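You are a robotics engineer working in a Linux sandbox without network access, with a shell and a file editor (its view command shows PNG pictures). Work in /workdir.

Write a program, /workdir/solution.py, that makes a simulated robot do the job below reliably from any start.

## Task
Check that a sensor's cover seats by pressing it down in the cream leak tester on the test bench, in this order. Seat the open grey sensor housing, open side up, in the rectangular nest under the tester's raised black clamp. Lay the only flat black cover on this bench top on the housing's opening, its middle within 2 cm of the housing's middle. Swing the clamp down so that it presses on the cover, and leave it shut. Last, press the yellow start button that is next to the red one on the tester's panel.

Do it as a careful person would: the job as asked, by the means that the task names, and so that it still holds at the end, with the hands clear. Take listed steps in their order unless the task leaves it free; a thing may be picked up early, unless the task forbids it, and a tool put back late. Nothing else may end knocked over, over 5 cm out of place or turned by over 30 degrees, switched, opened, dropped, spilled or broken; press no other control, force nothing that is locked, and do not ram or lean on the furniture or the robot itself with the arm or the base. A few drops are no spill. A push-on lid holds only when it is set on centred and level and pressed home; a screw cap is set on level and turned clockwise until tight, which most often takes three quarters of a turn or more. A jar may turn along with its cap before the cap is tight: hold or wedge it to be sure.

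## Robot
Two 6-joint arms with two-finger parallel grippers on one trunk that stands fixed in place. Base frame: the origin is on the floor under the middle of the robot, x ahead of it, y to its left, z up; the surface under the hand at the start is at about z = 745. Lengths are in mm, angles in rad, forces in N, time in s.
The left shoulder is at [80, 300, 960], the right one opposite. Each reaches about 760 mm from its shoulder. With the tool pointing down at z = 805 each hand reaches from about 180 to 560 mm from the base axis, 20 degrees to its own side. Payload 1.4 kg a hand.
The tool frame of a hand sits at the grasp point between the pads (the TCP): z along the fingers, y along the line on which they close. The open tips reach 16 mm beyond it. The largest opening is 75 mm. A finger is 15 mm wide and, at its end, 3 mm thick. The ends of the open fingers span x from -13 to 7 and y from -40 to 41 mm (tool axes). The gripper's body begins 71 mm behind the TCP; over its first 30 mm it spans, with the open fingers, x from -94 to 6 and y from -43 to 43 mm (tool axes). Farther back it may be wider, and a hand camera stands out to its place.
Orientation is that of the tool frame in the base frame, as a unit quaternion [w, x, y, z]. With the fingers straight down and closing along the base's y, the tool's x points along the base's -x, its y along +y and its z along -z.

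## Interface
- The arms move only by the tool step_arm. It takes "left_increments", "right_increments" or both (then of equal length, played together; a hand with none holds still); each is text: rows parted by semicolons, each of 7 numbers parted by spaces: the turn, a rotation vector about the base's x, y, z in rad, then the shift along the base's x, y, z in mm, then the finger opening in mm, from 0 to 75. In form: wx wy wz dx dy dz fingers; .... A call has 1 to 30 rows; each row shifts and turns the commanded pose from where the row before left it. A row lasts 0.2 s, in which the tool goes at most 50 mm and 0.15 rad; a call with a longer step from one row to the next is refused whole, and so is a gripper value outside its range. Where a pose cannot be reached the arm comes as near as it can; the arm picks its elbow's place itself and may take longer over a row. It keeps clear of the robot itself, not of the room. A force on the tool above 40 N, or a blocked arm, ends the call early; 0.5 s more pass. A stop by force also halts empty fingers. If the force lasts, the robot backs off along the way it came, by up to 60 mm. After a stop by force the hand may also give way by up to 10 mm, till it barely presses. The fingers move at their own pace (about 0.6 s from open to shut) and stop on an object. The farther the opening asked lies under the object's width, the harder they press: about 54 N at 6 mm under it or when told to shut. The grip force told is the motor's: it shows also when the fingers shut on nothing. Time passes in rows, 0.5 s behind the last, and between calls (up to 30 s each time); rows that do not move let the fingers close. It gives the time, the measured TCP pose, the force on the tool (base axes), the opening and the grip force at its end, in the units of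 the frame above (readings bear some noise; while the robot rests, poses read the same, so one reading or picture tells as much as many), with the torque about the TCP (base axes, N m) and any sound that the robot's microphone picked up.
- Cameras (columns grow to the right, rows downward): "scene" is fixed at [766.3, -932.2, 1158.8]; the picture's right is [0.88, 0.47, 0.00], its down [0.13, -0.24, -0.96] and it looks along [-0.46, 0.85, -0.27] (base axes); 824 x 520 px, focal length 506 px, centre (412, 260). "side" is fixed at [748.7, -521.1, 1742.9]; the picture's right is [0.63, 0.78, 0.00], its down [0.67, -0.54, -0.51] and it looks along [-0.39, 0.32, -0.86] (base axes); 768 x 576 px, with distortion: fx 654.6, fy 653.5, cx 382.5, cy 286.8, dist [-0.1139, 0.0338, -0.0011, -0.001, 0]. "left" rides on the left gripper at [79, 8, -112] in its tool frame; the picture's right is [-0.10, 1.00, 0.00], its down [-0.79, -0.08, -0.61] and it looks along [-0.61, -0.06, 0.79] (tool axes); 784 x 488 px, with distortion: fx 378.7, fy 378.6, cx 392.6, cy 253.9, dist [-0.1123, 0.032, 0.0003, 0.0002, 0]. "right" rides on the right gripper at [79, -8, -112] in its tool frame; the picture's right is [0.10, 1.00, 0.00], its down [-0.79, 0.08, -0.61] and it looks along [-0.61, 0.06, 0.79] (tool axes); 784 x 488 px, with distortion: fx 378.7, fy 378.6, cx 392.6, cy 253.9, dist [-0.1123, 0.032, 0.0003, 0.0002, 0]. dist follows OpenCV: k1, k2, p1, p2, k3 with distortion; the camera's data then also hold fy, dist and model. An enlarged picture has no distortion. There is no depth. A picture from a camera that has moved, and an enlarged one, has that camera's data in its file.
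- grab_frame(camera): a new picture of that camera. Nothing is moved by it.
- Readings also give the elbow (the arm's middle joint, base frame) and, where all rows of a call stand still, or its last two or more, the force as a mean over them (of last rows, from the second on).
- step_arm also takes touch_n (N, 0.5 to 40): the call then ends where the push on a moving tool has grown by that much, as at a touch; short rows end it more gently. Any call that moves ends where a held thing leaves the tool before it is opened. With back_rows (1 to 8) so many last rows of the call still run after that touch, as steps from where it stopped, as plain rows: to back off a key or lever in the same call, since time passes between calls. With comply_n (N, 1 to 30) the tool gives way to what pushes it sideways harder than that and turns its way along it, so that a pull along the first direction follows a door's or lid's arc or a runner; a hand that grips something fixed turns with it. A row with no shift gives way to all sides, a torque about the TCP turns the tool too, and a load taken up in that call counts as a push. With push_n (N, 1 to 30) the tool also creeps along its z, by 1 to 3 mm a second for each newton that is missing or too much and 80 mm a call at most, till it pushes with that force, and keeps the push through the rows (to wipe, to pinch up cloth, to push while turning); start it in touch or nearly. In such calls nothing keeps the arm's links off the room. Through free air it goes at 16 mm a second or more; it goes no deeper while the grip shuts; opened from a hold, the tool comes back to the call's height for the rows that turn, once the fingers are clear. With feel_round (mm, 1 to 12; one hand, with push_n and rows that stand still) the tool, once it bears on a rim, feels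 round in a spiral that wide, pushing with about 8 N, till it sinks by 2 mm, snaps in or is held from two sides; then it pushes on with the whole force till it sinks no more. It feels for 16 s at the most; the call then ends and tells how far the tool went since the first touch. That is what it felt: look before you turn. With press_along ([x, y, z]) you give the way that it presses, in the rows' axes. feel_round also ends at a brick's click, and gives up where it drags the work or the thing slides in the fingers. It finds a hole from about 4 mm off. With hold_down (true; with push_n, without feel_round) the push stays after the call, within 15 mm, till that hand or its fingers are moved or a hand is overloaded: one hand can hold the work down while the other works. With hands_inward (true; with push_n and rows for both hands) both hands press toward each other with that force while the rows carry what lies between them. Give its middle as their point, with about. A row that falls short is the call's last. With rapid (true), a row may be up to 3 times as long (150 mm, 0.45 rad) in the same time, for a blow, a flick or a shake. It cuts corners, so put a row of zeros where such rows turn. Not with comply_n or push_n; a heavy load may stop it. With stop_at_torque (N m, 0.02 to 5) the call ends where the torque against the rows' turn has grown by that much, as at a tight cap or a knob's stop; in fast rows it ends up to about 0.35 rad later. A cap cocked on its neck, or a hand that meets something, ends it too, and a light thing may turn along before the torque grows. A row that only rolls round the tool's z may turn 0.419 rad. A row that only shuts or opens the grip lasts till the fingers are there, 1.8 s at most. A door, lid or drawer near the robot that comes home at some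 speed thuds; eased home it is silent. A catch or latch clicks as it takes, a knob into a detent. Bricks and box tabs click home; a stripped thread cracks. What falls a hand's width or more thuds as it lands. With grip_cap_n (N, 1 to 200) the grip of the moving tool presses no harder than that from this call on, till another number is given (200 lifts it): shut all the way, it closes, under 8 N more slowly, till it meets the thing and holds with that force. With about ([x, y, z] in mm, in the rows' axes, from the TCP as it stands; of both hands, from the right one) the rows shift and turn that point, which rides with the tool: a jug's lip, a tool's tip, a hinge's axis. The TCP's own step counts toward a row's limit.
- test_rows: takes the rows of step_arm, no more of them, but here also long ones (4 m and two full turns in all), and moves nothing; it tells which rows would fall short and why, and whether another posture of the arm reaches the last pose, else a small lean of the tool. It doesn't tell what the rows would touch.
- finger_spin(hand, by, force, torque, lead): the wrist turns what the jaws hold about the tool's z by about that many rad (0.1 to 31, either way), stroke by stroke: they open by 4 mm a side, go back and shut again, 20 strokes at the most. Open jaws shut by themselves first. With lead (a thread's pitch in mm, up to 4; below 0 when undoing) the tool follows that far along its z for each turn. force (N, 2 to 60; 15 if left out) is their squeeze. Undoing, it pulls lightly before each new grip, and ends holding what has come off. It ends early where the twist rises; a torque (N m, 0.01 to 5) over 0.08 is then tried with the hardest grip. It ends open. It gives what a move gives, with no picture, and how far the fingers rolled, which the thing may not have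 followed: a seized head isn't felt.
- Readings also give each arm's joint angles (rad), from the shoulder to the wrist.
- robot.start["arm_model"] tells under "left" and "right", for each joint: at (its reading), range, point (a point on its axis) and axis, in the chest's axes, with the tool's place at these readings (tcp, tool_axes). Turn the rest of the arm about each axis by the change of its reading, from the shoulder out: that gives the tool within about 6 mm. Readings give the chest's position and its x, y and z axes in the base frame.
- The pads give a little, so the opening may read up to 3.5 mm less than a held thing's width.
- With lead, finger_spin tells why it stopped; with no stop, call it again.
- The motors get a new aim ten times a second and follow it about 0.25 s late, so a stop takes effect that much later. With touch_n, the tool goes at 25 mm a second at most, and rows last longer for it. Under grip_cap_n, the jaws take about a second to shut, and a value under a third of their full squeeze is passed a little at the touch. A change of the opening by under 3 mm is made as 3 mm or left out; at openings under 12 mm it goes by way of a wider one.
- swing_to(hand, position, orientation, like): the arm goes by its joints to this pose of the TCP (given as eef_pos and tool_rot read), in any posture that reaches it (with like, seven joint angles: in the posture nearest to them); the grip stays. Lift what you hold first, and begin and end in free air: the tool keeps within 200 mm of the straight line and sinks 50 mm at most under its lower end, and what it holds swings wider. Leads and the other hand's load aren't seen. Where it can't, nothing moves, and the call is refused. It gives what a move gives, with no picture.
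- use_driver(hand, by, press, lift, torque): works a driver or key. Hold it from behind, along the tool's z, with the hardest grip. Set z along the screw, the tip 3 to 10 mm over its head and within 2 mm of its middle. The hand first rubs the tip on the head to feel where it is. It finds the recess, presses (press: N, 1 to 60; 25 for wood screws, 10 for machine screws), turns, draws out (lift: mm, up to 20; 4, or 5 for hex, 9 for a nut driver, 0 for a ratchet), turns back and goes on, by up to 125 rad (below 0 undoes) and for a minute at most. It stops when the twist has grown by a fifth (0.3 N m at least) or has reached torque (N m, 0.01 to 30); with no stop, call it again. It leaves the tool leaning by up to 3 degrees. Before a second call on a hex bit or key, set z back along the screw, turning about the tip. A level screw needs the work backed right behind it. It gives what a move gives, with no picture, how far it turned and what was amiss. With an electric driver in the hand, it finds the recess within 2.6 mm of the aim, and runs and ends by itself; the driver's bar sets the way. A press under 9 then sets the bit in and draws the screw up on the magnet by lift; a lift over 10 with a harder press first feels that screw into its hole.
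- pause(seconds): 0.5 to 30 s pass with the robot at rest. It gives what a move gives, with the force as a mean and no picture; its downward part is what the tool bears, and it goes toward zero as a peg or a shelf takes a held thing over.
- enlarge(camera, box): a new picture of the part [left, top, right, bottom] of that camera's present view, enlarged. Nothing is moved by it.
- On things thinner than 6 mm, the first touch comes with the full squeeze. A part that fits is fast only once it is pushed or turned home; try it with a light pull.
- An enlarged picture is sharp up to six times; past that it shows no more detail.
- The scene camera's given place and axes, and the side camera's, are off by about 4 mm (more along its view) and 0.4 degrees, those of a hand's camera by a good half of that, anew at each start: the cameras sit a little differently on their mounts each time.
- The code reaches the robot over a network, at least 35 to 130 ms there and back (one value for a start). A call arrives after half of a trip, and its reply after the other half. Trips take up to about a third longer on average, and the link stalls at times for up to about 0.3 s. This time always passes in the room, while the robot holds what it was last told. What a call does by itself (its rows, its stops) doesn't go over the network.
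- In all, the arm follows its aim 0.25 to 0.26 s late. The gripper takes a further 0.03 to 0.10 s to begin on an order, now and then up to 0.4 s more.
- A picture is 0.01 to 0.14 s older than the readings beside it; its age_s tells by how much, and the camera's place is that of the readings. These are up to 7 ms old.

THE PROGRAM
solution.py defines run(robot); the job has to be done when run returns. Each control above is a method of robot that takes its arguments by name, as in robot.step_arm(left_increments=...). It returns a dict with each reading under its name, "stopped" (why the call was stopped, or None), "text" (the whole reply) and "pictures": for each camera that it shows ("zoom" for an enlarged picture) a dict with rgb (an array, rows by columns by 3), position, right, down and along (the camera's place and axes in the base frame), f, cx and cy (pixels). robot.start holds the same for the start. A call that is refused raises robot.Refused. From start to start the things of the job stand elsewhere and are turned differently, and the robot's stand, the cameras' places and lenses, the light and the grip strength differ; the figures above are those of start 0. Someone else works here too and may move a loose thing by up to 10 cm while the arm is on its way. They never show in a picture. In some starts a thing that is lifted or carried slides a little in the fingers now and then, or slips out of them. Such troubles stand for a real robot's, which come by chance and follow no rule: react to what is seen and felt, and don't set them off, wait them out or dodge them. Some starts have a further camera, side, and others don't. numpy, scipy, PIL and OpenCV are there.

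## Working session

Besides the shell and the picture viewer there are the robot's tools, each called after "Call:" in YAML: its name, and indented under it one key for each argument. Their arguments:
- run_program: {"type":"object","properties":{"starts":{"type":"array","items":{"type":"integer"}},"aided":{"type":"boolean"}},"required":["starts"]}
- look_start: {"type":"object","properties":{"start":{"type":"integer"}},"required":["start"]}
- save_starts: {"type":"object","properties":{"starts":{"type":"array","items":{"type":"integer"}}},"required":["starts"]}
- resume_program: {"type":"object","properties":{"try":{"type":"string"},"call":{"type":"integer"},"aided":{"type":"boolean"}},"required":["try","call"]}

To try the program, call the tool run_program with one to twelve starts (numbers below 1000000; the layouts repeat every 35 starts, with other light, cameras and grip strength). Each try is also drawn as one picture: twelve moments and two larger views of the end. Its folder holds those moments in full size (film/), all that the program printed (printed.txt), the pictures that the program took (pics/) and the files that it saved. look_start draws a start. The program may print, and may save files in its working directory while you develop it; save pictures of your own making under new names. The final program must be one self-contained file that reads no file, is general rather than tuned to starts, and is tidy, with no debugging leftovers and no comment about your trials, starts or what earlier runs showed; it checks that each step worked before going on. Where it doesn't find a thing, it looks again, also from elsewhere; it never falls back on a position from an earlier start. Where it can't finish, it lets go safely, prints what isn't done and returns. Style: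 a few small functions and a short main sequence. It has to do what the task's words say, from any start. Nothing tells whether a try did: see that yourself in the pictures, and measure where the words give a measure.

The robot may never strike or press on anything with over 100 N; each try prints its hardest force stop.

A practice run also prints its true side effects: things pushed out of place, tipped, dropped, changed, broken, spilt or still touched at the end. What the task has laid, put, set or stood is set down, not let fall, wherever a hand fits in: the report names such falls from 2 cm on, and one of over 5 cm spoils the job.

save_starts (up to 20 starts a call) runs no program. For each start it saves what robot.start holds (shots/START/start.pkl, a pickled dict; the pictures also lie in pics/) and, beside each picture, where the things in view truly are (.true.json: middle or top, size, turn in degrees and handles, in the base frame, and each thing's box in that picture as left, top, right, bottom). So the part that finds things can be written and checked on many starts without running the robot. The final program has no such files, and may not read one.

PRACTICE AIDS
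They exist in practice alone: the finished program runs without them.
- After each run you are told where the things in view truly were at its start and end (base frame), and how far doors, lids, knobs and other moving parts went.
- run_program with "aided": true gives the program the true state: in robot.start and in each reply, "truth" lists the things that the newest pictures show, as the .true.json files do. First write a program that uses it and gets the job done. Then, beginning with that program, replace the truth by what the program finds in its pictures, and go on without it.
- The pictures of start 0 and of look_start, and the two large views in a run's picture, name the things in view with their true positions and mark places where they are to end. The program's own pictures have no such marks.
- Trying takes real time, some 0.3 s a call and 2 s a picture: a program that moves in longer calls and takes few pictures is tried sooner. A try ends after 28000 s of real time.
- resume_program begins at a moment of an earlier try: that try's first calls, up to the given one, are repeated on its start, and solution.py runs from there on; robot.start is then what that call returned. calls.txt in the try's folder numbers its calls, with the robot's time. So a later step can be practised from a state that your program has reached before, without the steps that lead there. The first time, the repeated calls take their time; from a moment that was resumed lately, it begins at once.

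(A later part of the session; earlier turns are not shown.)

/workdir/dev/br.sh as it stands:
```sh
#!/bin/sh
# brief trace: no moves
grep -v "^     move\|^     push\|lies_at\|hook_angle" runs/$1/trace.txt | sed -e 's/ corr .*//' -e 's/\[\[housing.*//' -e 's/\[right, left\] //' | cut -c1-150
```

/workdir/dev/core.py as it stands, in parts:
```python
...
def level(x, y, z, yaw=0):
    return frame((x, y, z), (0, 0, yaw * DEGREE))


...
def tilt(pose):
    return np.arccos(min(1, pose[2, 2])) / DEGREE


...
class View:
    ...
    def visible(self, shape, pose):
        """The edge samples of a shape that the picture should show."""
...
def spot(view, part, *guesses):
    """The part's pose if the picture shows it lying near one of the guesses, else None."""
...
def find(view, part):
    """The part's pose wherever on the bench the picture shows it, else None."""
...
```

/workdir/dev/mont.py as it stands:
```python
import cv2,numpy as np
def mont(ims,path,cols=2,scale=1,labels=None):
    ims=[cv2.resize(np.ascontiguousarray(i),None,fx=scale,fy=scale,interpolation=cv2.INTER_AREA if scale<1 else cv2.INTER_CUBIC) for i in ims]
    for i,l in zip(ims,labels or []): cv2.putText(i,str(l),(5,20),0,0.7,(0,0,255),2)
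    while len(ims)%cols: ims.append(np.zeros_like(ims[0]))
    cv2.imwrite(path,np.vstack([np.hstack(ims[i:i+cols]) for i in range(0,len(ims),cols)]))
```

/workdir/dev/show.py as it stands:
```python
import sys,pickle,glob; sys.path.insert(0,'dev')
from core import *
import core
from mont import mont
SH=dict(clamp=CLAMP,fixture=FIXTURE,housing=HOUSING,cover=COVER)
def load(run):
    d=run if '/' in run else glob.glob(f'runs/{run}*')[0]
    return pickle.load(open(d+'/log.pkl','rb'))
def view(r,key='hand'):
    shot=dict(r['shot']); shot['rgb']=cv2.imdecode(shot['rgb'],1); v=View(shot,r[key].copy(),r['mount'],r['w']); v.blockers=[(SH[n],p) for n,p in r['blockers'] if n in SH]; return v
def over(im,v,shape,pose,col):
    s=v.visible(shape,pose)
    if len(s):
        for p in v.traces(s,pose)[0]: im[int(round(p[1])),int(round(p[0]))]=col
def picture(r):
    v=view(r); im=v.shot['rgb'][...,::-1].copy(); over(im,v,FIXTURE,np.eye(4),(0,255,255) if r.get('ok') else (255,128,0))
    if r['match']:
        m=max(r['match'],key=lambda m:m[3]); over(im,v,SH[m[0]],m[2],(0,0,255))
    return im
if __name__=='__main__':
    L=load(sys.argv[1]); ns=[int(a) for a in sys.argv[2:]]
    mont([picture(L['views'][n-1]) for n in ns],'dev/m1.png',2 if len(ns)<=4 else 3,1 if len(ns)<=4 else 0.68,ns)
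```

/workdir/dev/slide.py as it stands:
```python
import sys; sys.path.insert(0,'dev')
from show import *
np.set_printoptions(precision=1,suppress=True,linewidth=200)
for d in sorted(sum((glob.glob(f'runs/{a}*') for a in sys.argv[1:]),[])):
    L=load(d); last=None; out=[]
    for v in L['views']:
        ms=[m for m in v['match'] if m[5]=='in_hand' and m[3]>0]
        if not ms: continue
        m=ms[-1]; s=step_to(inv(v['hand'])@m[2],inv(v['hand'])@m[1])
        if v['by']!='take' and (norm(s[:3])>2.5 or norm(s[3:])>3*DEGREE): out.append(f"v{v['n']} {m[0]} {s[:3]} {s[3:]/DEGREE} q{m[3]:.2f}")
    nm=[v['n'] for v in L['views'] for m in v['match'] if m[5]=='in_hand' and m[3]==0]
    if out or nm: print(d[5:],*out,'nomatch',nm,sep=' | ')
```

Call:
run_program:
  starts: [31,32,33,34,35,36,37,38]

```text
start 31: the program ran to its end; ended at 194 s after 123 calls; force stops 0; side effects: none; picture: runs/022_start31/film.png
truly, at the start (base frame, mm): sensor housing middle [445.0, 103.0, 756.0], turned -74.0 degrees; leak tester nest top [540.0, -100.0, 775.0], turned -90.0 degrees; cover middle [367.0, -233.0, 746.0], turned -30.0 degrees; leak tester clamp middle [613.0, -100.0, 900.0], turned to 85.0 degrees (shut 0.0, open 85.0); leak tester start button middle [723.0, -135.0, 995.0], slid to -0.0 (shut 0.0, open 5.0); pin press power switch middle [458.0, 365.0, 787.0], turned to 0.0 degrees (shut 0.0, open 90.0); pin press right start button middle [515.0, 350.0, 822.0], slid to -0.0 (shut 0.0, open 5.0); connector pin row middle [594.0, 241.0, 774.0], slid to 0.0 (shut 0.0, open 6.0); connector middle [594.0, 241.0, 759.0], turned -88.0 degrees; capacitor middle [636.0, 218.0, 909.0], turned -88.0 degrees; pin press ram middle [594.0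, 445.0, 989.0], slid to -0.0 (shut 0.0, open 68.0); connector pin row middle [650.0, 240.0, 774.0], slid to 0.0 (shut 0.0, open 6.0); capacitor middle [682.0, 262.0, 909.0], turned -88.0 degrees; parts bin middle [649.0, 241.0, 795.0], turned -90.0 degrees; connector middle [650.0, 240.0, 759.0], turned -88.0 degrees; relay middle [600.0, 132.0, 765.0], turned -92.0 degrees
truly, at the end (base frame, mm): sensor housing middle [539.0, -99.0, 786.0], turned -90.0 degrees; leak tester nest top [540.0, -100.0, 775.0], turned -90.0 degrees; cover middle [540.0, -99.0, 798.0], turned -91.0 degrees; leak tester clamp middle [551.0, -100.0, 821.0], turned to 0.5 degrees (shut 0.0, open 85.0); leak tester start button middle [723.0, -135.0, 995.0], slid to -0.0 (shut 0.0, open 5.0); pin press power switch middle [458.0, 365.0, 787.0], turned to 0.0 degrees (shut 0.0, open 90.0); pin press right start button middle [515.0, 350.0, 822.0], slid to -0.0 (shut 0.0, open 5.0); leak tester power switch middle [718.0, -295.0, 990.0], turned to 90.0 degrees (shut 0.0, open 90.0); connector pin row middle [594.0, 241.0, 774.0], slid to 0.0 (shut 0.0, open 6.0); connector middle [594.0, 241.0, 759.0], turned -88.0 degrees; capacitor middle [636.0, 218.0, 909.0], turned -88.0 degrees; pin press ram middle [594.0, 445.0, 989.0], slid to -0.0 (shut 0.0, open 68.0); heat sink middle [645.0, 109.0, 900.0], turned -88.0 degrees; parts bin middle [705.0, 109.0, 936.0], turned -90.0 degrees; heat sink middle [704.0, 108.0, 900.0], turned -90.0 degrees; connector pin row middle [650.0, 240.0, 774.0], slid to 0.0 (shut 0.0, open 6.0)
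truly, parts that move: leak tester clamp turns from 0 (shut) to 85 (open) degrees: 85 at the start, 0.5 to 85 on the way, 0.5 at the end; leak tester start button slides from 0 (shut) to 5 (open) mm: -0 at the start, -0 to 5 on the way, -0 at the end; pin press power switch turns from 0 (shut) to 90 (open) degrees: 0 at the start, 0 to 0 on the way, 0 at the end; pin press right start button slides from 0 (shut) to 5 (open) mm: -0 at the start, -0 to -0 on the way, -0 at the end; connector pin row slides from 0 (shut) to 6 (open) mm: 0 at the start, 0 to 0 on the way, 0 at the end; pin press ram slides from 0 (shut) to 68 (open) mm: -0 at the start, -0 to -0 on the way, -0 at the end; pin press left start button slides from 0 (shut) to 5 (open) mm: -0 at the start, -0 to -0 on the way, -0 at the end; leak tester power switch turns from 0 (shut) to 90 (open) degrees: 90 at the start, 90 to 90 on the way, 90 at the end

start 32: the program ran to its end; ended at 230 s after 148 calls; force stops 0; side effects: none; picture: runs/022_start32/film.png
truly, at the start (base frame, mm): sensor housing middle [418.0, 71.0, 756.0], turned -118.0 degrees; leak tester nest top [490.0, -150.0, 775.0], turned -90.0 degrees; cover middle [401.0, -291.0, 746.0], turned 179.0 degrees; leak tester clamp middle [563.0, -150.0, 900.0], turned to 85.0 degrees (shut 0.0, open 85.0); leak tester start button middle [673.0, -185.0, 995.0], slid to -0.0 (shut 0.0, open 5.0); pin press power switch middle [408.0, 315.0, 787.0], turned to 0.0 degrees (shut 0.0, open 90.0); pin press right start button middle [465.0, 300.0, 822.0], slid to -0.0 (shut 0.0, open 5.0); pin press ram middle [544.0, 395.0, 989.0], slid to -0.0 (shut 0.0, open 68.0); pin press left start button middle [465.0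, 520.0, 822.0], slid to -0.0 (shut 0.0, open 5.0); capacitor middle [586.0, 212.0, 909.0], turned -89.0 degrees; leak tester power switch middle [668.0, -345.0, 990.0], turned to 90.0 degrees (shut 0.0, open 90.0); connector pin row middle [565.0, 191.0, 774.0], slid to 0.0 (shut 0.0, open 6.0); connector middle [565.0, 191.0, 759.0], turned -88.0 degrees; capacitor middle [586.0, 168.0, 909.0], turned -88.0 degrees; capacitor middle [632.0, 212.0, 909.0], turned -88.0 degrees; connector pin row middle [621.0, 190.0, 774.0], slid to 0.0 (shut 0.0, open 6.0)
truly, at the end (base frame, mm): sensor housing middle [490.0, -150.0, 786.0], turned -91.0 degrees; leak tester nest top [490.0, -150.0, 775.0], turned -90.0 degrees; cover middle [488.0, -152.0, 798.0], turned 90.0 degrees; leak tester clamp middle [501.0, -150.0, 821.0], turned to 0.5 degrees (shut 0.0, open 85.0); leak tester start button middle [673.0, -185.0, 995.0], slid to -0.0 (shut 0.0, open 5.0); pin press power switch middle [408.0, 315.0, 787.0], turned to 0.0 degrees (shut 0.0, open 90.0); pin press right start button middle [465.0, 300.0, 822.0], slid to -0.0 (shut 0.0, open 5.0); leak tester power switch middle [668.0, -345.0, 990.0], turned to 90.0 degrees (shut 0.0, open 90.0); heat sink middle [595.0, 59.0, 900.0], turned -88.0 degrees; pin press ram middle [544.0, 395.0, 989.0], slid to -0.0 (shut 0.0, open 68.0); pin press left start button middle [465.0, 520.0, 822.0], slid to -0.0 (shut 0.0, open 5.0); parts bin middle [655.0, 59.0, 936.0], turned -90.0 degrees; heat sink middle [654.0, 58.0, 900.0], turned -90.0 degrees; capacitor middle [586.0, 212.0, 909.0], turned -89.0 degrees; connector pin row middle [565.0, 191.0, 774.0], slid to 0.0 (shut 0.0, open 6.0); connector middle [565.0, 191.0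, 759.0], turned -88.0 degrees
truly, parts that move: leak tester clamp turns from 0 (shut) to 85 (open) degrees: 85 at the start, 0.5 to 85 on the way, 0.5 at the end; leak tester start button slides from 0 (shut) to 5 (open) mm: -0 at the start, -0 to 5 on the way, -0 at the end; pin press power switch turns from 0 (shut) to 90 (open) degrees: 0 at the start, 0 to 0 on the way, 0 at the end; pin press right start button slides from 0 (shut) to 5 (open) mm: -0 at the start, -0 to -0 on the way, -0 at the end; pin press ram slides from 0 (shut) to 68 (open) mm: -0 at the start, -0 to -0 on the way, -0 at the end; pin press left start button slides from 0 (shut) to 5 (open) mm: -0 at the start, -0 to -0 on the way, -0 at the end; leak tester power switch turns from 0 (shut) to 90 (open) degrees: 90 at the start, 90 to 90 on the way, 90 at the end; connector pin row slides from 0 (shut) to 6 (open) mm: 0 at the start, 0 to 0 on the way, 0 at the end

start 33: the program ran to its end; ended at 237 s after 136 calls; force stops 0; side effects: none; picture: runs/022_start33/film.png
truly, at the start (base frame, mm): sensor housing middle [446.0, 133.0, 756.0], turned 35.0 degrees; leak tester nest top [540.0, -150.0, 775.0], turned -90.0 degrees; cover middle [461.0, -302.0, 746.0], turned 58.0 degrees; leak tester clamp middle [613.0, -150.0, 900.0], turned to 85.0 degrees (shut 0.0, open 85.0); leak tester start button middle [723.0, -185.0, 995.0], slid to -0.0 (shut 0.0, open 5.0); pin press power switch middle [458.0, 315.0, 787.0], turned to 0.0 degrees (shut 0.0, open 90.0); pin press right start button middle [515.0, 300.0, 822.0], slid to -0.0 (shut 0.0, open 5.0); pin press ram middle [594.0, 395.0, 989.0], slid to -0.0 (shut 0.0, open 68.0); connector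 pin row middle [592.0, 191.0, 774.0], slid to 0.0 (shut 0.0, open 6.0); pin press left start button middle [515.0, 520.0, 822.0], slid to -0.0 (shut 0.0, open 5.0); capacitor middle [636.0, 212.0, 909.0], turned -89.0 degrees; connector middle [592.0, 191.0, 759.0], turned -88.0 degrees; capacitor middle [636.0, 168.0, 909.0], turned -88.0 degrees; connector pin row middle [648.0, 190.0, 774.0], slid to 0.0 (shut 0.0, open 6.0); parts bin middle [647.0, 191.0, 795.0], turned -90.0 degrees; connector middle [648.0, 190.0, 759.0], turned -88.0 degrees
truly, at the end (base frame, mm): sensor housing middle [541.0, -152.0, 786.0], turned -90.0 degrees; leak tester nest top [540.0, -150.0, 775.0], turned -90.0 degrees; cover middle [539.0, -153.0, 798.0], turned -90.0 degrees; leak tester clamp middle [551.0, -150.0, 821.0], turned to 0.5 degrees (shut 0.0, open 85.0); leak tester start button middle [723.0, -185.0, 995.0], slid to -0.0 (shut 0.0, open 5.0); pin press power switch middle [458.0, 315.0, 787.0], turned to 0.0 degrees (shut 0.0, open 90.0); pin press right start button middle [515.0, 300.0, 822.0], slid to -0.0 (shut 0.0, open 5.0); leak tester power switch middle [718.0, -345.0, 990.0], turned to 90.0 degrees (shut 0.0, open 90.0); pin press ram middle [594.0, 395.0, 989.0], slid to -0.0 (shut 0.0, open 68.0); heat sink middle [645.0, 59.0, 900.0], turned -88.0 degrees; parts bin middle [705.0, 59.0, 936.0], turned -90.0 degrees; heat sink middle [704.0, 58.0, 900.0], turned -90.0 degrees; capacitor middle [636.0, 212.0, 909.0], turned -89.0 degrees; pin press left start button middle [515.0, 520.0, 822.0], slid to -0.0 (shut 0.0, open 5.0); connector pin row middle [592.0, 191.0, 774.0], slid to 0.0 (shut 0.0, open 6.0); capacitor middle [636.0, 168.0, 909.0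], turned -88.0 degrees
truly, parts that move: leak tester clamp turns from 0 (shut) to 85 (open) degrees: 85 at the start, 0.5 to 85 on the way, 0.5 at the end; leak tester start button slides from 0 (shut) to 5 (open) mm: -0 at the start, -0 to 5 on the way, -0 at the end; pin press power switch turns from 0 (shut) to 90 (open) degrees: 0 at the start, 0 to 0 on the way, 0 at the end; pin press right start button slides from 0 (shut) to 5 (open) mm: -0 at the start, -0 to -0 on the way, -0 at the end; pin press ram slides from 0 (shut) to 68 (open) mm: -0 at the start, -0 to -0 on the way, -0 at the end; connector pin row slides from 0 (shut) to 6 (open) mm: 0 at the start, 0 to 0 on the way, 0 at the end; pin press left start button slides from 0 (shut) to 5 (open) mm: -0 at the start, -0 to -0 on the way, -0 at the end; leak tester power switch turns from 0 (shut) to 90 (open) degrees: 90 at the start, 90 to 90 on the way, 90 at the end

start 34: the program ran to its end; ended at 211 s after 120 calls; force stops 0; side effects: none; picture: runs/022_start34/film.png
truly, at the start (base frame, mm): sensor housing middle [333.0, 167.0, 756.0], turned 179.0 degrees; leak tester nest top [490.0, -150.0, 775.0], turned -90.0 degrees; cover middle [358.0, -213.0, 746.0], turned -74.0 degrees; leak tester clamp middle [563.0, -150.0, 900.0], turned to 85.0 degrees (shut 0.0, open 85.0); pin press power switch middle [408.0, 315.0, 787.0], turned to 0.0 degrees (shut 0.0, open 90.0); pin press right start button middle [465.0, 300.0, 822.0], slid to -0.0 (shut 0.0, open 5.0); pin press ram middle [544.0, 395.0, 989.0], slid to -0.0 (shut 0.0, open 68.0); connector pin row middle [538.0, 191.0, 774.0], slid to 0.0 (shut 0.0, open 6.0); pin press left start button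 middle [465.0, 520.0, 822.0], slid to -0.0 (shut 0.0, open 5.0); connector middle [538.0, 191.0, 759.0], turned -88.0 degrees; leak tester power switch middle [668.0, -345.0, 990.0], turned to 90.0 degrees (shut 0.0, open 90.0); capacitor middle [586.0, 212.0, 909.0], turned -89.0 degrees; capacitor middle [586.0, 168.0, 909.0], turned -88.0 degrees; connector pin row middle [594.0, 190.0, 774.0], slid to 0.0 (shut 0.0, open 6.0); connector middle [594.0, 190.0, 759.0], turned -88.0 degrees; parts bin middle [593.0, 191.0, 795.0], turned -90.0 degrees
truly, at the end (base frame, mm): sensor housing middle [492.0, -150.0, 786.0], turned -91.0 degrees; leak tester nest top [490.0, -150.0, 775.0], turned -90.0 degrees; cover middle [491.0, -149.0, 798.0], turned 89.0 degrees; leak tester clamp middle [501.0, -150.0, 821.0], turned to 0.5 degrees (shut 0.0, open 85.0); leak tester start button middle [673.0, -185.0, 995.0], slid to -0.0 (shut 0.0, open 5.0); pin press power switch middle [408.0, 315.0, 787.0], turned to 0.0 degrees (shut 0.0, open 90.0); pin press right start button middle [465.0, 300.0, 822.0], slid to -0.0 (shut 0.0, open 5.0); leak tester power switch middle [668.0, -345.0, 990.0], turned to 90.0 degrees (shut 0.0, open 90.0); heat sink middle [595.0, 59.0, 900.0], turned -88.0 degrees; pin press ram middle [544.0, 395.0, 989.0], slid to -0.0 (shut 0.0, open 68.0); connector pin row middle [538.0, 191.0, 774.0], slid to 0.0 (shut 0.0, open 6.0); pin press left start button middle [465.0, 520.0, 822.0], slid to -0.0 (shut 0.0, open 5.0); parts bin middle [655.0, 59.0, 936.0], turned -90.0 degrees; connector middle [538.0, 191.0, 759.0], turned -88.0 degrees; heat sink middle [654.0, 58.0, 900.0], turned -90.0 degrees; capacitor middle [586.0, 212.0, 909.0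], turned -89.0 degrees
truly, parts that move: leak tester clamp turns from 0 (shut) to 85 (open) degrees: 85 at the start, 0.5 to 85 on the way, 0.5 at the end; pin press power switch turns from 0 (shut) to 90 (open) degrees: 0 at the start, 0 to 0 on the way, 0 at the end; pin press right start button slides from 0 (shut) to 5 (open) mm: -0 at the start, -0 to -0 on the way, -0 at the end; pin press ram slides from 0 (shut) to 68 (open) mm: -0 at the start, -0 to -0 on the way, -0 at the end; connector pin row slides from 0 (shut) to 6 (open) mm: 0 at the start, 0 to 0 on the way, 0 at the end; pin press left start button slides from 0 (shut) to 5 (open) mm: -0 at the start, -0 to -0 on the way, -0 at the end; leak tester power switch turns from 0 (shut) to 90 (open) degrees: 90 at the start, 90 to 90 on the way, 90 at the end; leak tester start button slides from 0 (shut) to 5 (open) mm: -0 at the start, -0 to 5 on the way, -0 at the end

start 35: the program ran to its end; ended at 168 s after 98 calls; force stops 0; side effects: none; picture: runs/022_start35/film.png
truly, at the start (base frame, mm): sensor housing middle [434.0, -16.0, 756.0], turned -81.0 degrees; leak tester nest top [490.0, -200.0, 775.0], turned -90.0 degrees; cover middle [438.0, -454.0, 746.0], turned -12.0 degrees; leak tester clamp middle [563.0, -200.0, 900.0], turned to 85.0 degrees (shut 0.0, open 85.0); leak tester start button middle [673.0, -235.0, 995.0], slid to -0.0 (shut 0.0, open 5.0); pin press power switch middle [408.0, 265.0, 787.0], turned to 0.0 degrees (shut 0.0, open 90.0); pin press right start button middle [465.0, 250.0, 822.0], slid to -0.0 (shut 0.0, open 5.0); pin press left start button middle [465.0, 470.0, 822.0], slid to -0.0 (shut 0.0, open 5.0); pin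 press ram middle [544.0, 345.0, 989.0], slid to -0.0 (shut 0.0, open 68.0); leak tester power switch middle [668.0, -395.0, 990.0], turned to 90.0 degrees (shut 0.0, open 90.0); connector pin row middle [547.0, 141.0, 774.0], slid to 0.0 (shut 0.0, open 6.0); capacitor middle [586.0, 162.0, 909.0], turned -89.0 degrees; connector middle [547.0, 141.0, 759.0], turned -88.0 degrees; capacitor middle [586.0, 118.0, 909.0], turned -88.0 degrees; relay middle [553.0, -15.0, 765.0], turned -91.0 degrees; capacitor middle [632.0, 162.0, 909.0], turned -88.0 degrees
truly, at the end (base frame, mm): sensor housing middle [490.0, -202.0, 786.0], turned -90.0 degrees; leak tester nest top [490.0, -200.0, 775.0], turned -90.0 degrees; cover middle [489.0, -203.0, 798.0], turned -90.0 degrees; leak tester clamp middle [501.0, -200.0, 821.0], turned to 0.5 degrees (shut 0.0, open 85.0); leak tester start button middle [673.0, -235.0, 995.0], slid to -0.0 (shut 0.0, open 5.0); pin press power switch middle [408.0, 265.0, 787.0], turned to 0.0 degrees (shut 0.0, open 90.0); pin press right start button middle [465.0, 250.0, 822.0], slid to -0.0 (shut 0.0, open 5.0); leak tester power switch middle [668.0, -395.0, 990.0], turned to 90.0 degrees (shut 0.0, open 90.0); pin press left start button middle [465.0, 470.0, 822.0], slid to -0.0 (shut 0.0, open 5.0); pin press ram middle [544.0, 345.0, 989.0], slid to -0.0 (shut 0.0, open 68.0); heat sink middle [595.0, 9.0, 900.0], turned -88.0 degrees; parts bin middle [655.0, 9.0, 936.0], turned -90.0 degrees; connector pin row middle [547.0, 141.0, 774.0], slid to 0.0 (shut 0.0, open 6.0); capacitor middle [586.0, 162.0, 909.0], turned -89.0 degrees; connector middle [547.0, 141.0, 759.0], turned -88.0 degrees; relay middle [553.0, -15.0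, 765.0], turned -91.0 degrees
truly, parts that move: leak tester clamp turns from 0 (shut) to 85 (open) degrees: 85 at the start, 0.5 to 85 on the way, 0.5 at the end; leak tester start button slides from 0 (shut) to 5 (open) mm: -0 at the start, -0 to 5 on the way, -0 at the end; pin press power switch turns from 0 (shut) to 90 (open) degrees: 0 at the start, 0 to 0 on the way, 0 at the end; pin press right start button slides from 0 (shut) to 5 (open) mm: -0 at the start, -0 to -0 on the way, -0 at the end; pin press left start button slides from 0 (shut) to 5 (open) mm: -0 at the start, -0 to -0 on the way, -0 at the end; pin press ram slides from 0 (shut) to 68 (open) mm: -0 at the start, -0 to -0 on the way, -0 at the end; leak tester power switch turns from 0 (shut) to 90 (open) degrees: 90 at the start, 90 to 90 on the way, 90 at the end; connector pin row slides from 0 (shut) to 6 (open) mm: 0 at the start, 0 to 0 on the way, 0 at the end

start 36: the program ran to its end; ended at 177 s after 111 calls; force stops 0; side effects: none; picture: runs/022_start36/film.png
truly, at the start (base frame, mm): sensor housing middle [314.0, 88.0, 756.0], turned -85.0 degrees; leak tester nest top [490.0, -200.0, 775.0], turned -90.0 degrees; cover middle [448.0, -464.0, 746.0], turned -62.0 degrees; leak tester clamp middle [563.0, -200.0, 900.0], turned to 85.0 degrees (shut 0.0, open 85.0); leak tester start button middle [673.0, -235.0, 995.0], slid to -0.0 (shut 0.0, open 5.0); pin press power switch middle [408.0, 265.0, 787.0], turned to 0.0 degrees (shut 0.0, open 90.0); pin press right start button middle [465.0, 250.0, 822.0], slid to -0.0 (shut 0.0, open 5.0); pin press ram middle [544.0, 345.0, 989.0], slid to -0.0 (shut 0.0, open 68.0); leak tester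 power switch middle [668.0, -395.0, 990.0], turned to 90.0 degrees (shut 0.0, open 90.0); connector pin row middle [558.0, 141.0, 774.0], slid to 0.0 (shut 0.0, open 6.0); connector middle [558.0, 141.0, 759.0], turned -88.0 degrees; capacitor middle [586.0, 118.0, 909.0], turned -88.0 degrees; capacitor middle [632.0, 162.0, 909.0], turned -88.0 degrees; relay middle [564.0, -15.0, 765.0], turned -91.0 degrees; parts bin middle [613.0, 141.0, 795.0], turned -90.0 degrees; heat sink middle [595.0, 9.0, 900.0], turned -88.0 degrees
truly, at the end (base frame, mm): sensor housing middle [492.0, -200.0, 786.0], turned -91.0 degrees; leak tester nest top [490.0, -200.0, 775.0], turned -90.0 degrees; cover middle [489.0, -201.0, 798.0], turned -91.0 degrees; leak tester clamp middle [501.0, -200.0, 821.0], turned to 0.5 degrees (shut 0.0, open 85.0); leak tester start button middle [673.0, -235.0, 995.0], slid to -0.0 (shut 0.0, open 5.0); pin press power switch middle [408.0, 265.0, 787.0], turned to 0.0 degrees (shut 0.0, open 90.0); pin press right start button middle [465.0, 250.0, 822.0], slid to -0.0 (shut 0.0, open 5.0); leak tester power switch middle [668.0, -395.0, 990.0], turned to 90.0 degrees (shut 0.0, open 90.0); pin press ram middle [544.0, 345.0, 989.0], slid to -0.0 (shut 0.0, open 68.0); heat sink middle [595.0, 9.0, 900.0], turned -88.0 degrees; parts bin middle [655.0, 9.0, 936.0], turned -90.0 degrees; heat sink middle [654.0, 8.0, 900.0], turned -90.0 degrees; heat sink middle [714.0, 9.0, 900.0], turned -91.0 degrees; relay middle [564.0, -15.0, 765.0], turned -91.0 degrees; capacitor middle [586.0, 118.0, 909.0], turned -88.0 degrees; parts bin middle [613.0, 9.0, 795.0], turned -90.0 degrees
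truly, parts that move: leak tester clamp turns from 0 (shut) to 85 (open) degrees: 85 at the start, 0.5 to 85 on the way, 0.5 at the end; leak tester start button slides from 0 (shut) to 5 (open) mm: -0 at the start, -0 to 5 on the way, -0 at the end; pin press power switch turns from 0 (shut) to 90 (open) degrees: 0 at the start, 0 to 0 on the way, 0 at the end; pin press right start button slides from 0 (shut) to 5 (open) mm: -0 at the start, -0 to -0 on the way, -0 at the end; pin press ram slides from 0 (shut) to 68 (open) mm: -0 at the start, -0 to -0 on the way, -0 at the end; leak tester power switch turns from 0 (shut) to 90 (open) degrees: 90 at the start, 90 to 90 on the way, 90 at the end; connector pin row slides from 0 (shut) to 6 (open) mm: 0 at the start, 0 to 0 on the way, 0 at the end; pin press left start button slides from 0 (shut) to 5 (open) mm: -0 at the start, -0 to -0 on the way, -0 at the end

start 37: the program ran to its end; ended at 251 s after 148 calls; force stops 0; side effects: none; picture: runs/022_start37/film.png
truly, at the start (base frame, mm): sensor housing middle [412.0, 115.0, 756.0], turned -95.0 degrees; leak tester nest top [490.0, -150.0, 775.0], turned -90.0 degrees; cover middle [357.0, -359.0, 746.0], turned -84.0 degrees; leak tester clamp middle [563.0, -150.0, 900.0], turned to 85.0 degrees (shut 0.0, open 85.0); leak tester start button middle [673.0, -185.0, 995.0], slid to -0.0 (shut 0.0, open 5.0); pin press power switch middle [408.0, 315.0, 787.0], turned to 0.0 degrees (shut 0.0, open 90.0); pin press right start button middle [465.0, 300.0, 822.0], slid to -0.0 (shut 0.0, open 5.0); pin press ram middle [544.0, 395.0, 989.0], slid to -0.0 (shut 0.0, open 68.0); connector pin row middle [536.0, 191.0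, 774.0], slid to 0.0 (shut 0.0, open 6.0); pin press left start button middle [465.0, 520.0, 822.0], slid to -0.0 (shut 0.0, open 5.0); connector middle [536.0, 191.0, 759.0], turned -88.0 degrees; leak tester power switch middle [668.0, -345.0, 990.0], turned to 90.0 degrees (shut 0.0, open 90.0); capacitor middle [586.0, 212.0, 909.0], turned -89.0 degrees; capacitor middle [586.0, 168.0, 909.0], turned -88.0 degrees; connector pin row middle [592.0, 190.0, 774.0], slid to 0.0 (shut 0.0, open 6.0); connector middle [592.0, 190.0, 759.0], turned -88.0 degrees
truly, at the end (base frame, mm): sensor housing middle [489.0, -150.0, 786.0], turned 90.0 degrees; leak tester nest top [490.0, -150.0, 775.0], turned -90.0 degrees; cover middle [491.0, -151.0, 798.0], turned -90.0 degrees; leak tester clamp middle [501.0, -150.0, 821.0], turned to 0.5 degrees (shut 0.0, open 85.0); leak tester start button middle [673.0, -185.0, 995.0], slid to -0.0 (shut 0.0, open 5.0); pin press power switch middle [408.0, 315.0, 787.0], turned to 0.0 degrees (shut 0.0, open 90.0); leak tester power switch middle [668.0, -345.0, 990.0], turned to 90.0 degrees (shut 0.0, open 90.0); pin press right start button middle [465.0, 300.0, 822.0], slid to -0.0 (shut 0.0, open 5.0); heat sink middle [595.0, 59.0, 900.0], turned -88.0 degrees; parts bin middle [655.0, 59.0, 936.0], turned -90.0 degrees; heat sink middle [654.0, 58.0, 900.0], turned -90.0 degrees; pin press ram middle [544.0, 395.0, 989.0], slid to -0.0 (shut 0.0, open 68.0); pin press left start button middle [465.0, 520.0, 822.0], slid to -0.0 (shut 0.0, open 5.0); heat sink middle [714.0, 59.0, 900.0], turned -91.0 degrees; relay middle [542.0, 35.0, 765.0], turned -91.0 degrees; connector pin row middle [536.0, 191.0, 774.0], slid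 to 0.0 (shut 0.0, open 6.0)
truly, parts that move: leak tester clamp turns from 0 (shut) to 85 (open) degrees: 85 at the start, 0.5 to 85 on the way, 0.5 at the end; leak tester start button slides from 0 (shut) to 5 (open) mm: -0 at the start, -0 to 5 on the way, -0 at the end; pin press power switch turns from 0 (shut) to 90 (open) degrees: 0 at the start, 0 to 0 on the way, 0 at the end; pin press right start button slides from 0 (shut) to 5 (open) mm: -0 at the start, -0 to -0 on the way, -0 at the end; pin press ram slides from 0 (shut) to 68 (open) mm: -0 at the start, -0 to -0 on the way, -0 at the end; connector pin row slides from 0 (shut) to 6 (open) mm: 0 at the start, 0 to 0 on the way, 0 at the end; pin press left start button slides from 0 (shut) to 5 (open) mm: -0 at the start, -0 to -0 on the way, -0 at the end; leak tester power switch turns from 0 (shut) to 90 (open) degrees: 90 at the start, 90 to 90 on the way, 90 at the end

start 38: the program ran to its end; ended at 30 s after 13 calls; force stops 0; side effects: none; picture: runs/022_start38/film.png
truly, at the start (base frame, mm): sensor housing middle [493.0, 17.0, 756.0], turned -151.0 degrees; leak tester nest top [540.0, -150.0, 775.0], turned -90.0 degrees; cover middle [504.0, -435.0, 746.0], turned -1.0 degrees; leak tester clamp middle [613.0, -150.0, 900.0], turned to 85.0 degrees (shut 0.0, open 85.0); leak tester start button middle [723.0, -185.0, 995.0], slid to -0.0 (shut 0.0, open 5.0); pin press power switch middle [458.0, 315.0, 787.0], turned to 0.0 degrees (shut 0.0, open 90.0); pin press right start button middle [515.0, 300.0, 822.0], slid to -0.0 (shut 0.0, open 5.0); pin press ram middle [594.0, 395.0, 989.0], slid to -0.0 (shut 0.0, open 68.0); capacitor middle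 [636.0, 212.0, 909.0], turned -89.0 degrees; pin press left start button middle [515.0, 520.0, 822.0], slid to -0.0 (shut 0.0, open 5.0); capacitor middle [636.0, 168.0, 909.0], turned -88.0 degrees; connector pin row middle [626.0, 191.0, 774.0], slid to 0.0 (shut 0.0, open 6.0); connector middle [626.0, 191.0, 759.0], turned -88.0 degrees; connector pin row middle [682.0, 190.0, 774.0], slid to 0.0 (shut 0.0, open 6.0); parts bin middle [681.0, 191.0, 795.0], turned -90.0 degrees; connector middle [682.0, 190.0, 759.0], turned -88.0 degrees
truly, at the end (base frame, mm): sensor housing middle [511.0, 98.0, 756.0], turned -148.0 degrees; leak tester nest top [540.0, -150.0, 775.0], turned -90.0 degrees; cover middle [504.0, -435.0, 746.0], turned -1.0 degrees; leak tester clamp middle [613.0, -150.0, 900.0], turned to 85.0 degrees (shut 0.0, open 85.0); leak tester start button middle [723.0, -185.0, 995.0], slid to -0.0 (shut 0.0, open 5.0); pin press power switch middle [458.0, 315.0, 787.0], turned to 0.0 degrees (shut 0.0, open 90.0); pin press right start button middle [515.0, 300.0, 822.0], slid to -0.0 (shut 0.0, open 5.0); relay middle [632.0, 35.0, 765.0], turned -91.0 degrees; heat sink middle [645.0, 59.0, 900.0], turned -88.0 degrees; relay middle [632.0, 82.0, 765.0], turned -92.0 degrees; parts bin middle [681.0, 59.0, 795.0], turned -90.0 degrees; capacitor middle [636.0, 168.0, 909.0], turned -88.0 degrees; relay middle [682.0, 84.0, 765.0], turned -89.0 degrees; heat sink middle [704.0, 58.0, 900.0], turned -90.0 degrees; connector pin row middle [626.0, 191.0, 774.0], slid to 0.0 (shut 0.0, open 6.0); pin press ram middle [594.0, 395.0, 989.0], slid to -0.0 (shut 0.0, open 68.0)
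truly, parts that move: leak tester clamp turns from 0 (shut) to 85 (open) degrees: 85 at the start, 85 to 85 on the way, 85 at the end; leak tester start button slides from 0 (shut) to 5 (open) mm: -0 at the start, -0 to -0 on the way, -0 at the end; pin press power switch turns from 0 (shut) to 90 (open) degrees: 0 at the start, 0 to 0 on the way, 0 at the end; pin press right start button slides from 0 (shut) to 5 (open) mm: -0 at the start, -0 to -0 on the way, -0 at the end; pin press ram slides from 0 (shut) to 68 (open) mm: -0 at the start, -0 to -0 on the way, -0 at the end; pin press left start button slides from 0 (shut) to 5 (open) mm: -0 at the start, -0 to -0 on the way, -0 at the end; connector pin row slides from 0 (shut) to 6 (open) mm: 0 at the start, 0 to 0 on the way, 0 at the end
Stopped because the housing is out of reach. Not done: seat the housing, lay the cover on it, shut the clamp, press start.
```

```bash
cd /workdir && python3 dev/sm.py 022; python3 dev/slide.py 022; sh dev/br.sh 022_start38; ls dev/*.py | tr '\n' ' '; python3 dev/show.py 022_start38 1 2 3 4
```

```text
022_start31 Trh(-95,205,-1 p10)4 P6 Trc(-174,-133,1 p1)4 P6 C B
022_start32 Trh(-72,222,-0 p10)2! Trh(-72,231,5 p10)5! Trh(-70,230,5 p10)5 P3 Trc(-88,-142,-2 p0)2! s1 Trc(-73,-193,-1 p0)4 P3 C B
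022_start33 Tlh(-96,284,2)4 P3 Trh(-109,210,0)4 P3 Trc(-79,-153,-1 p1)4 P3 C B
022_start34 Trh(-160,319,2 p10)2! Trh(-139,262,5 p10)4 P6 Trc(-132,-64,-1 p0)4F12 P3 C B
022_start35 Trh(-58,186,3)4 P3 Trc(-51,-255,-3 p0)4 P3 C B
022_start36 Trh(-180,291,6)5 P4 Trc(-42,-265,-2 p0)6F12 P3 C B
022_start37 Tlh(-78,267,-0)4 P3 Trh(-109,243,-1)2! Trh(-143,165,2)4 P3 Trc(-132,-211,-2 p0)4 P4 C B
022_start38 Trh(-50,166,4 p20)2!
022_start32 | v16 housing [-1.6  0.   0.1] [-0.1 -3.8 -0.2] q0.72 | nomatch | []
022_start34 | nomatch | [9, 11]
>> survey right
  look v1 right (-247.4 -2.8 290.3 | yaw 2.0 tilt 14.7) fix q 0.94
<< survey -> v1 10.8s
>> bring housing (0.0 0.0 30.0 | yaw 90.0 tilt 0.0) v1 []
>> search housing v1 []
    match housing (-50.0 166.3 3.6 | yaw 29.4 tilt 0.3) q 0.91 in tool [-123.3  157.   331.6]
    match housing (-50.3 166.1 3.9 | yaw 29.3 tilt 0.3) q 0.90 in tool [-123.1  156.8  331.2]
    match housing (-50.5 165.9 4.2 | yaw 29.3 tilt 0.3) q 0.87 in tool [-122.9  156.7  330.8]
    match housing (78.5 2.9 23.5 | yaw 2.1 tilt 0.2) q 0.76 in tool [-247.8  -10.4  340.5]
   find v1 housing -> (-50.0 166.3 3.6 | yaw 29.4 tilt 0.3) 8.8s
<< search -> (-50.0 166.3 3.6 | yaw 29.4 tilt 0.3) 8.8s
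   plan housing (-50.0 166.3 3.6 | yaw 29.4 tilt 0.3) (0.0 0.0 30.0 | yaw 90.0 tilt 0.0) -> [right, (-5.5 0.0 30.4 | yaw -0.0 tilt 20.0), (0.0 0.0 30.
>> take right housing (-50.0 166.3 3.6 | yaw 29.4 tilt 0.3) (-5.5 0.0 30.4 | yaw -0.0 tilt 20.0) []
  look v2 right (-55.9 167.4 104.6 | yaw 28.2 tilt 19.4) fix q 0.92
    match housing (-49.3 168.6 2.5 | yaw 29.0 tilt 0.4) q 0.90 in tool [27.8 -0.5 98.5]
  look v3 right (-57.0 168.2 52.1 | yaw 29.9 tilt 21.0) fix q 0.74
    match housing None q 0.00 in tool None
<< take -> False 19.4s
>> let_go right housing
<< let_go -> None 12.8s
  look v4 right (-60.1 165.5 108.7 | yaw 29.8 tilt 18.7) fix q 0.92
>> search housing v4 [] [(0.0 0.0 30.0 | yaw 90.0 tilt 0.0), (0.0 0.0 30.0 | yaw -90.0 tilt 0.0), (-50.0 166.3 3.6 | yaw 29.4 tilt 0.3)]
    match housing (9.5 3.7 40.5 | yaw 85.5 tilt 36.8) q 0.68 in tool [  39.6 -176.2   55.2]
    match housing (9.5 3.7 40.5 | yaw -94.5 tilt 36.8) q 0.68 in tool [  39.6 -176.2   55.2]
    match housing None q 0.00 in tool None
<< search -> (9.5 3.7 40.5 | yaw 85.5 tilt 36.8) 2.6s
dev/ba.py dev/ba2.py dev/collect.py dev/core.py dev/core_v1.py dev/core_v2.py dev/core_v3.py dev/core_v4.py dev/debug.py dev/dims.py dev/disp.py dev/dot.py dev/dot2.py dev/drift.py dev/e21.py dev/e22.py dev/ed.py dev/edge0.py dev/efit.py dev/eraw.py dev/evm.py dev/exp1.py dev/explib.py dev/fing0.py dev/fing1.py dev/fing2.py dev/fq.py dev/fq2.py dev/fq3.py dev/geo.py dev/jfit.py dev/kin.py dev/lag.py dev/lag2.py dev/mont.py dev/montf.py dev/offs.py dev/panel.py dev/rates.py dev/rob.py dev/show.py dev/slide.py dev/sm.py dev/stiff.py dev/still.py dev/summ.py dev/t1.py dev/t2.py dev/t3.py dev/tclamp.py dev/tplan.py dev/track.py 
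```

View /workdir/dev/m1.png

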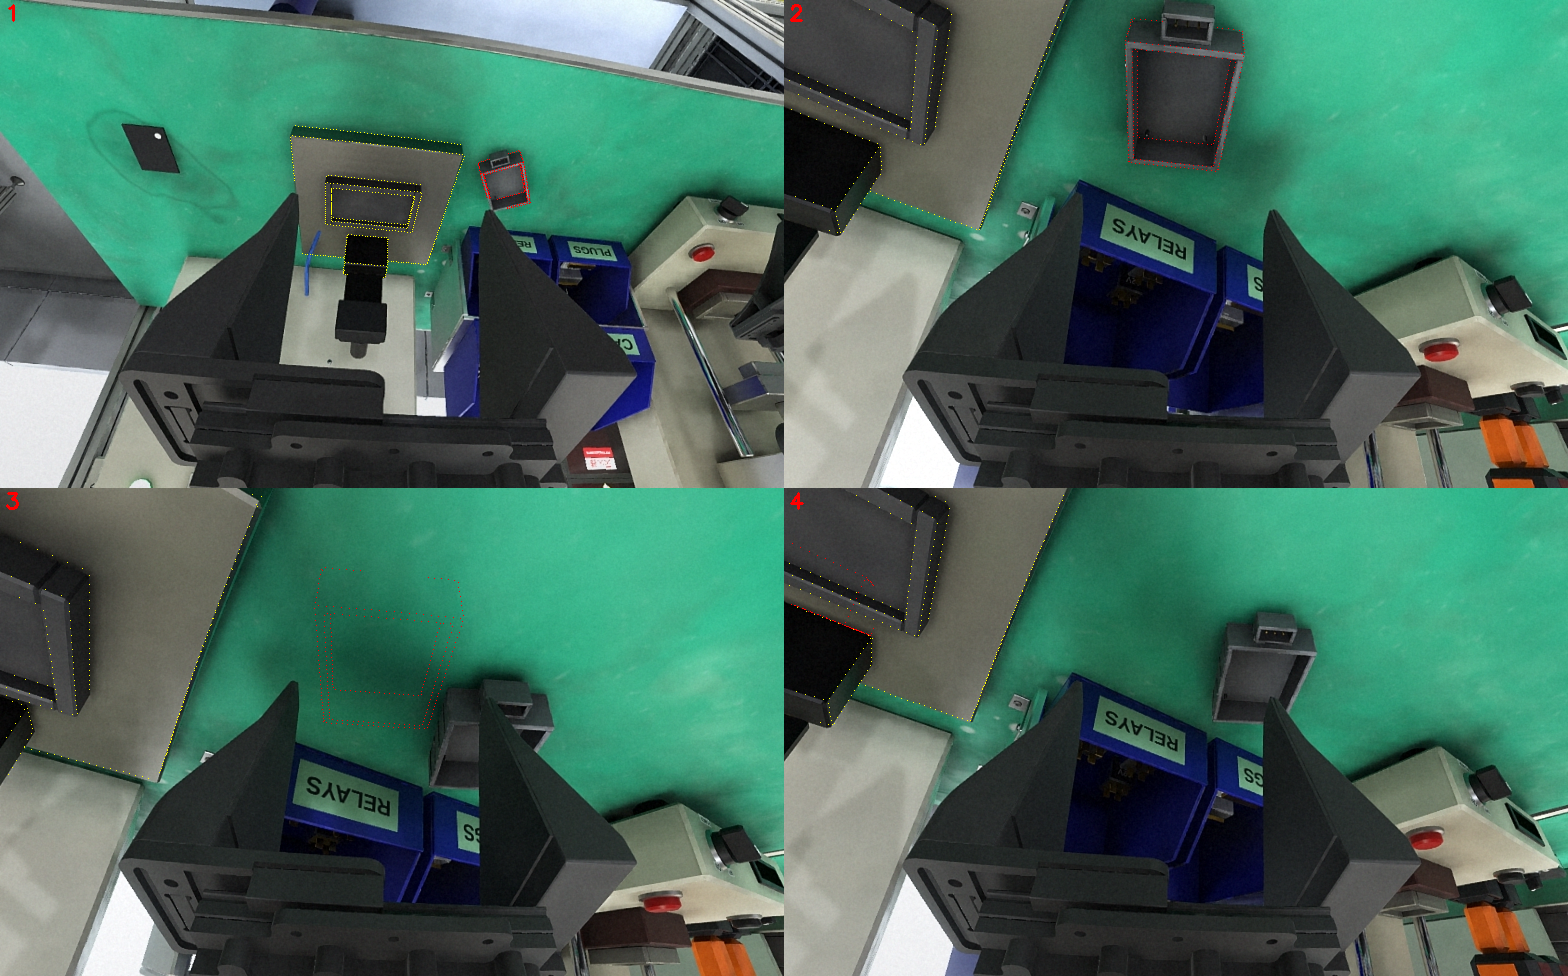

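```bash
cd /workdir && nproc && cat > dev/fp.py <<'E'
import os; os.environ['OMP_NUM_THREADS']='1'; os.environ['OPENBLAS_NUM_THREADS']='1'
import sys,re; sys.path.insert(0,'dev')
from show import *
from multiprocessing import Pool
cv2.setNumThreads(1)
def job(a):
    d,n,part,placed=a
    L=load(d); r=L['views'][n-1]; v=view(r); P=SH[part]; out=[]
    m0=core.match
    def rec(view,p,guess,likely,possible=None):
        pose,q=m0(view,p,guess,likely,possible)
        if pose is not None: out.append(dict(d=d[5:],n=n,part=part,placed=placed,by=r['by'],pose=pose,q=q,seen=len(view.visible(p,pose))/len(p.edges),src=src[0],ok=r.get('ok')))
        return pose,q
    core.match=rec; src=['likely']
    core.spot(v,P,*([level(0,0,30,90)] if part=='housing' else [level(0,0,52,90),level(0,0,52,-90)])); src[0]='find'
    core.find(v,P); core.match=m0
    return out
J=[]
for d in sorted(sum((glob.glob(f'runs/{a}*') for a in sys.argv[1:]),[])):
    V=load(d)['views']
    first=lambda name: min([v['n'] for v in V if v['by']=='steer' and abs(v['hand'][1,3])<30 and (name=='housing' or any(b[0]=='housing' and abs(b[1][1,3])<9 for b in v['blockers'][1:2]) and len(v['blockers'])>2)],default=999)
    h,c=first('housing'),first('cover')
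    for v in V:
        if v['by'] in('search','bring','survey','ready') or (v['by']=='take' and v['hand'][2,3]>70):
            if v['n']<h or (v['by']=='bring' and v['n']<h+8): J.append((d,v['n'],'housing',v['n']>h))
            if v['n']>h or v['n']==1: J.append((d,v['n'],'cover',v['n']>c))
print(len(J))
with Pool(os.cpu_count()) as p: R=sum(p.map(job,J,1),[])
pickle.dump(R,open('dev/fp.pkl','wb'))
E
time python3 dev/fp.py 019 020 021 022
```

```text
2
277
real	4m53.715s
user	9m21.109s
sys	0m19.428s
```

```bash
cd /workdir && cat > dev/fp2.py <<'E'
import sys; sys.path.insert(0,'dev')
from show import *
np.set_printoptions(precision=0,suppress=True,linewidth=200)
R=pickle.load(open('dev/fp.pkl','rb'))
for part in ('housing','cover'):
    G={}
    for r in R:
        if r['part']!=part: continue
        p=r['pose'][:3,3]; onfix=abs(p[1])<110 and p[0]>-100
        kind='bench' if not onfix else 'nest' if r['placed'] and norm(p[:2])<9 else 'FALSE'
        if kind=='bench' and (abs(p[2])>8 or tilt(r['pose'])>6 or r['q']<0.75): kind='bench?'
        k=(r['d'],r['n'],kind)
        if k not in G or r['q']>G[k]['q']: G[k]=r
    for kind in ('bench','nest'):
        q=np.array([r['q'] for k,r in G.items() if k[2]==kind]); s=np.array([r['seen'] for k,r in G.items() if k[2]==kind])
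        if len(q): print(part,kind,len(q),'q',np.percentile(q,[0,5,25,50])*100,'seen',np.percentile(s,[0,5,25,50])*100)
    for k,r in sorted(G.items(),key=lambda kr:(kr[0][2],-kr[1]['q'])):
        if k[2] in('FALSE','bench?'): print('  ',k,r['by'],r['src'],'q %.2f seen %.2f tilt %.0f'%(r['q'],r['seen'],tilt(r['pose'])),r['pose'][:3,3],r['ok'])
E
python3 dev/fp2.py
```

```text
housing bench 89 q [76. 80. 84. 88.] seen [33. 57. 70. 70.]
housing nest 37 q [81. 82. 86. 90.] seen [20. 56. 68. 72.]
   ('022_start38', 4, 'FALSE') bring find q 0.90 seen 0.34 tilt 29 [156.  55.  -3.] True
   ('021_start27', 3, 'FALSE') take find q 0.90 seen 0.34 tilt 27 [149.  40.   0.] True
   ('022_start38', 2, 'FALSE') take find q 0.88 seen 0.35 tilt 28 [155.  50.  -3.] True
   ('019_start13', 6, 'FALSE') take find q 0.86 seen 0.54 tilt 26 [-70. -22.  35.] False
   ('020_start22', 2, 'FALSE') take find q 0.85 seen 0.34 tilt 28 [86. 86. 37.] False
   ('021_start18', 3, 'FALSE') take find q 0.84 seen 0.22 tilt 31 [124.  92.  17.] False
   ('020_start18', 6, 'FALSE') take find q 0.84 seen 0.23 tilt 27 [155.  58.  -2.] True
   ('020_start17', 5, 'FALSE') take find q 0.82 seen 0.35 tilt 26 [119.  31.  14.] True
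   ('019_start13', 13, 'FALSE') bring find q 0.80 seen 0.36 tilt 31 [-71. -33.  36.] True
   ('022_start32', 22, 'FALSE') bring find q 0.78 seen 0.44 tilt 37 [ 1. 39. 40.] True
   ('019_start12', 10, 'FALSE') bring find q 0.78 seen 0.42 tilt 34 [-4. 50. 22.] True
   ('022_start35', 9, 'FALSE') bring find q 0.77 seen 0.25 tilt 8 [-2. 39.  5.] True
   ('019_start12', 3, 'FALSE') take find q 0.77 seen 0.36 tilt 31 [79. 96. 52.] False
   ('019_start8', 11, 'FALSE') bring find q 0.76 seen 0.54 tilt 35 [-30.  37.  39.] True
   ('020_start17', 13, 'FALSE') bring find q 0.73 seen 0.51 tilt 40 [-3. 56. 34.] False
   ('020_start22', 14, 'FALSE') bring find q 0.73 seen 0.37 tilt 24 [49. 24. 19.] False
   ('020_start11', 10, 'FALSE') bring find q 0.72 seen 0.70 tilt 1 [ -0. -16.  33.] True
   ('021_start29', 12, 'FALSE') bring find q 0.71 seen 0.48 tilt 33 [ 1. 54. 32.] False
   ('022_start37', 21, 'FALSE') bring find q 0.70 seen 0.45 tilt 50 [-4. 46. 53.] True
   ('021_start25', 6, 'FALSE') search find q 0.69 seen 0.53 tilt 36 [105. -63.  39.] True
   ('021_start28', 12, 'FALSE') bring find q 0.69 seen 0.46 tilt 31 [ 80. -54.  46.] True
   ('019_start14', 3, 'FALSE') take find q 0.69 seen 0.45 tilt 1 [-58.  83.   6.] False
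   ('021_start26', 19, 'FALSE') bring find q 0.68 seen 0.57 tilt 51 [-18. -68.  27.] True
   ('022_start34', 2, 'bench?') take find q 0.74 seen 0.70 tilt 1 [-161.  320.    6.] False
   ('020_start19', 12, 'bench?') take find q 0.74 seen 0.70 tilt 1 [-108.  175.    4.] False
   ('021_start29', 3, 'bench?') take find q 0.72 seen 0.60 tilt 35 [ -5. 113.  37.] False
   ('022_start32', 2, 'bench?') take find q 0.70 seen 0.71 tilt 1 [-90. 210. -11.] False
   ('021_start26', 12, 'bench?') take find q 0.68 seen 0.64 tilt 1 [-178. -429.   -2.] True
cover bench 67 q [95. 97. 98. 99.] seen [30. 49. 71. 71.]
cover nest 41 q [74. 78. 89. 92.] seen [36. 49. 59. 59.]
   ('022_start35', 17, 'FALSE') bring find q 0.86 seen 0.76 tilt 0 [-4. 35. 48.] True
   ('021_start28', 9, 'FALSE') bring likely q 0.75 seen 0.79 tilt 6 [-7. 19. 56.] True
   ('019_start9', 18, 'FALSE') bring find q 0.74 seen 0.79 tilt 7 [-12.  18.  59.] True
   ('020_start16', 21, 'FALSE') bring find q 0.72 seen 0.75 tilt 3 [-3. 36. 48.] True
   ('019_start7', 19, 'FALSE') bring likely q 0.72 seen 0.71 tilt 0 [-12.  18.  51.] True
   ('022_start36', 21, 'FALSE') bring find q 0.71 seen 0.72 tilt 1 [-4. 37. 47.] True
   ('019_start14', 19, 'FALSE') bring find q 0.70 seen 0.71 tilt 1 [-5. 19. 60.] True
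   ('019_start8', 19, 'FALSE') bring find q 0.70 seen 0.79 tilt 6 [-3. 34. 50.] True
   ('022_start33', 26, 'FALSE') bring find q 0.69 seen 0.78 tilt 0 [-4. 35. 47.] True
   ('020_start17', 22, 'FALSE') bring likely q 0.68 seen 0.79 tilt 1 [-12.  18.  53.] True
   ('022_start37', 30, 'FALSE') bring find q 0.68 seen 0.78 tilt 0 [-4. 37. 48.] True
```

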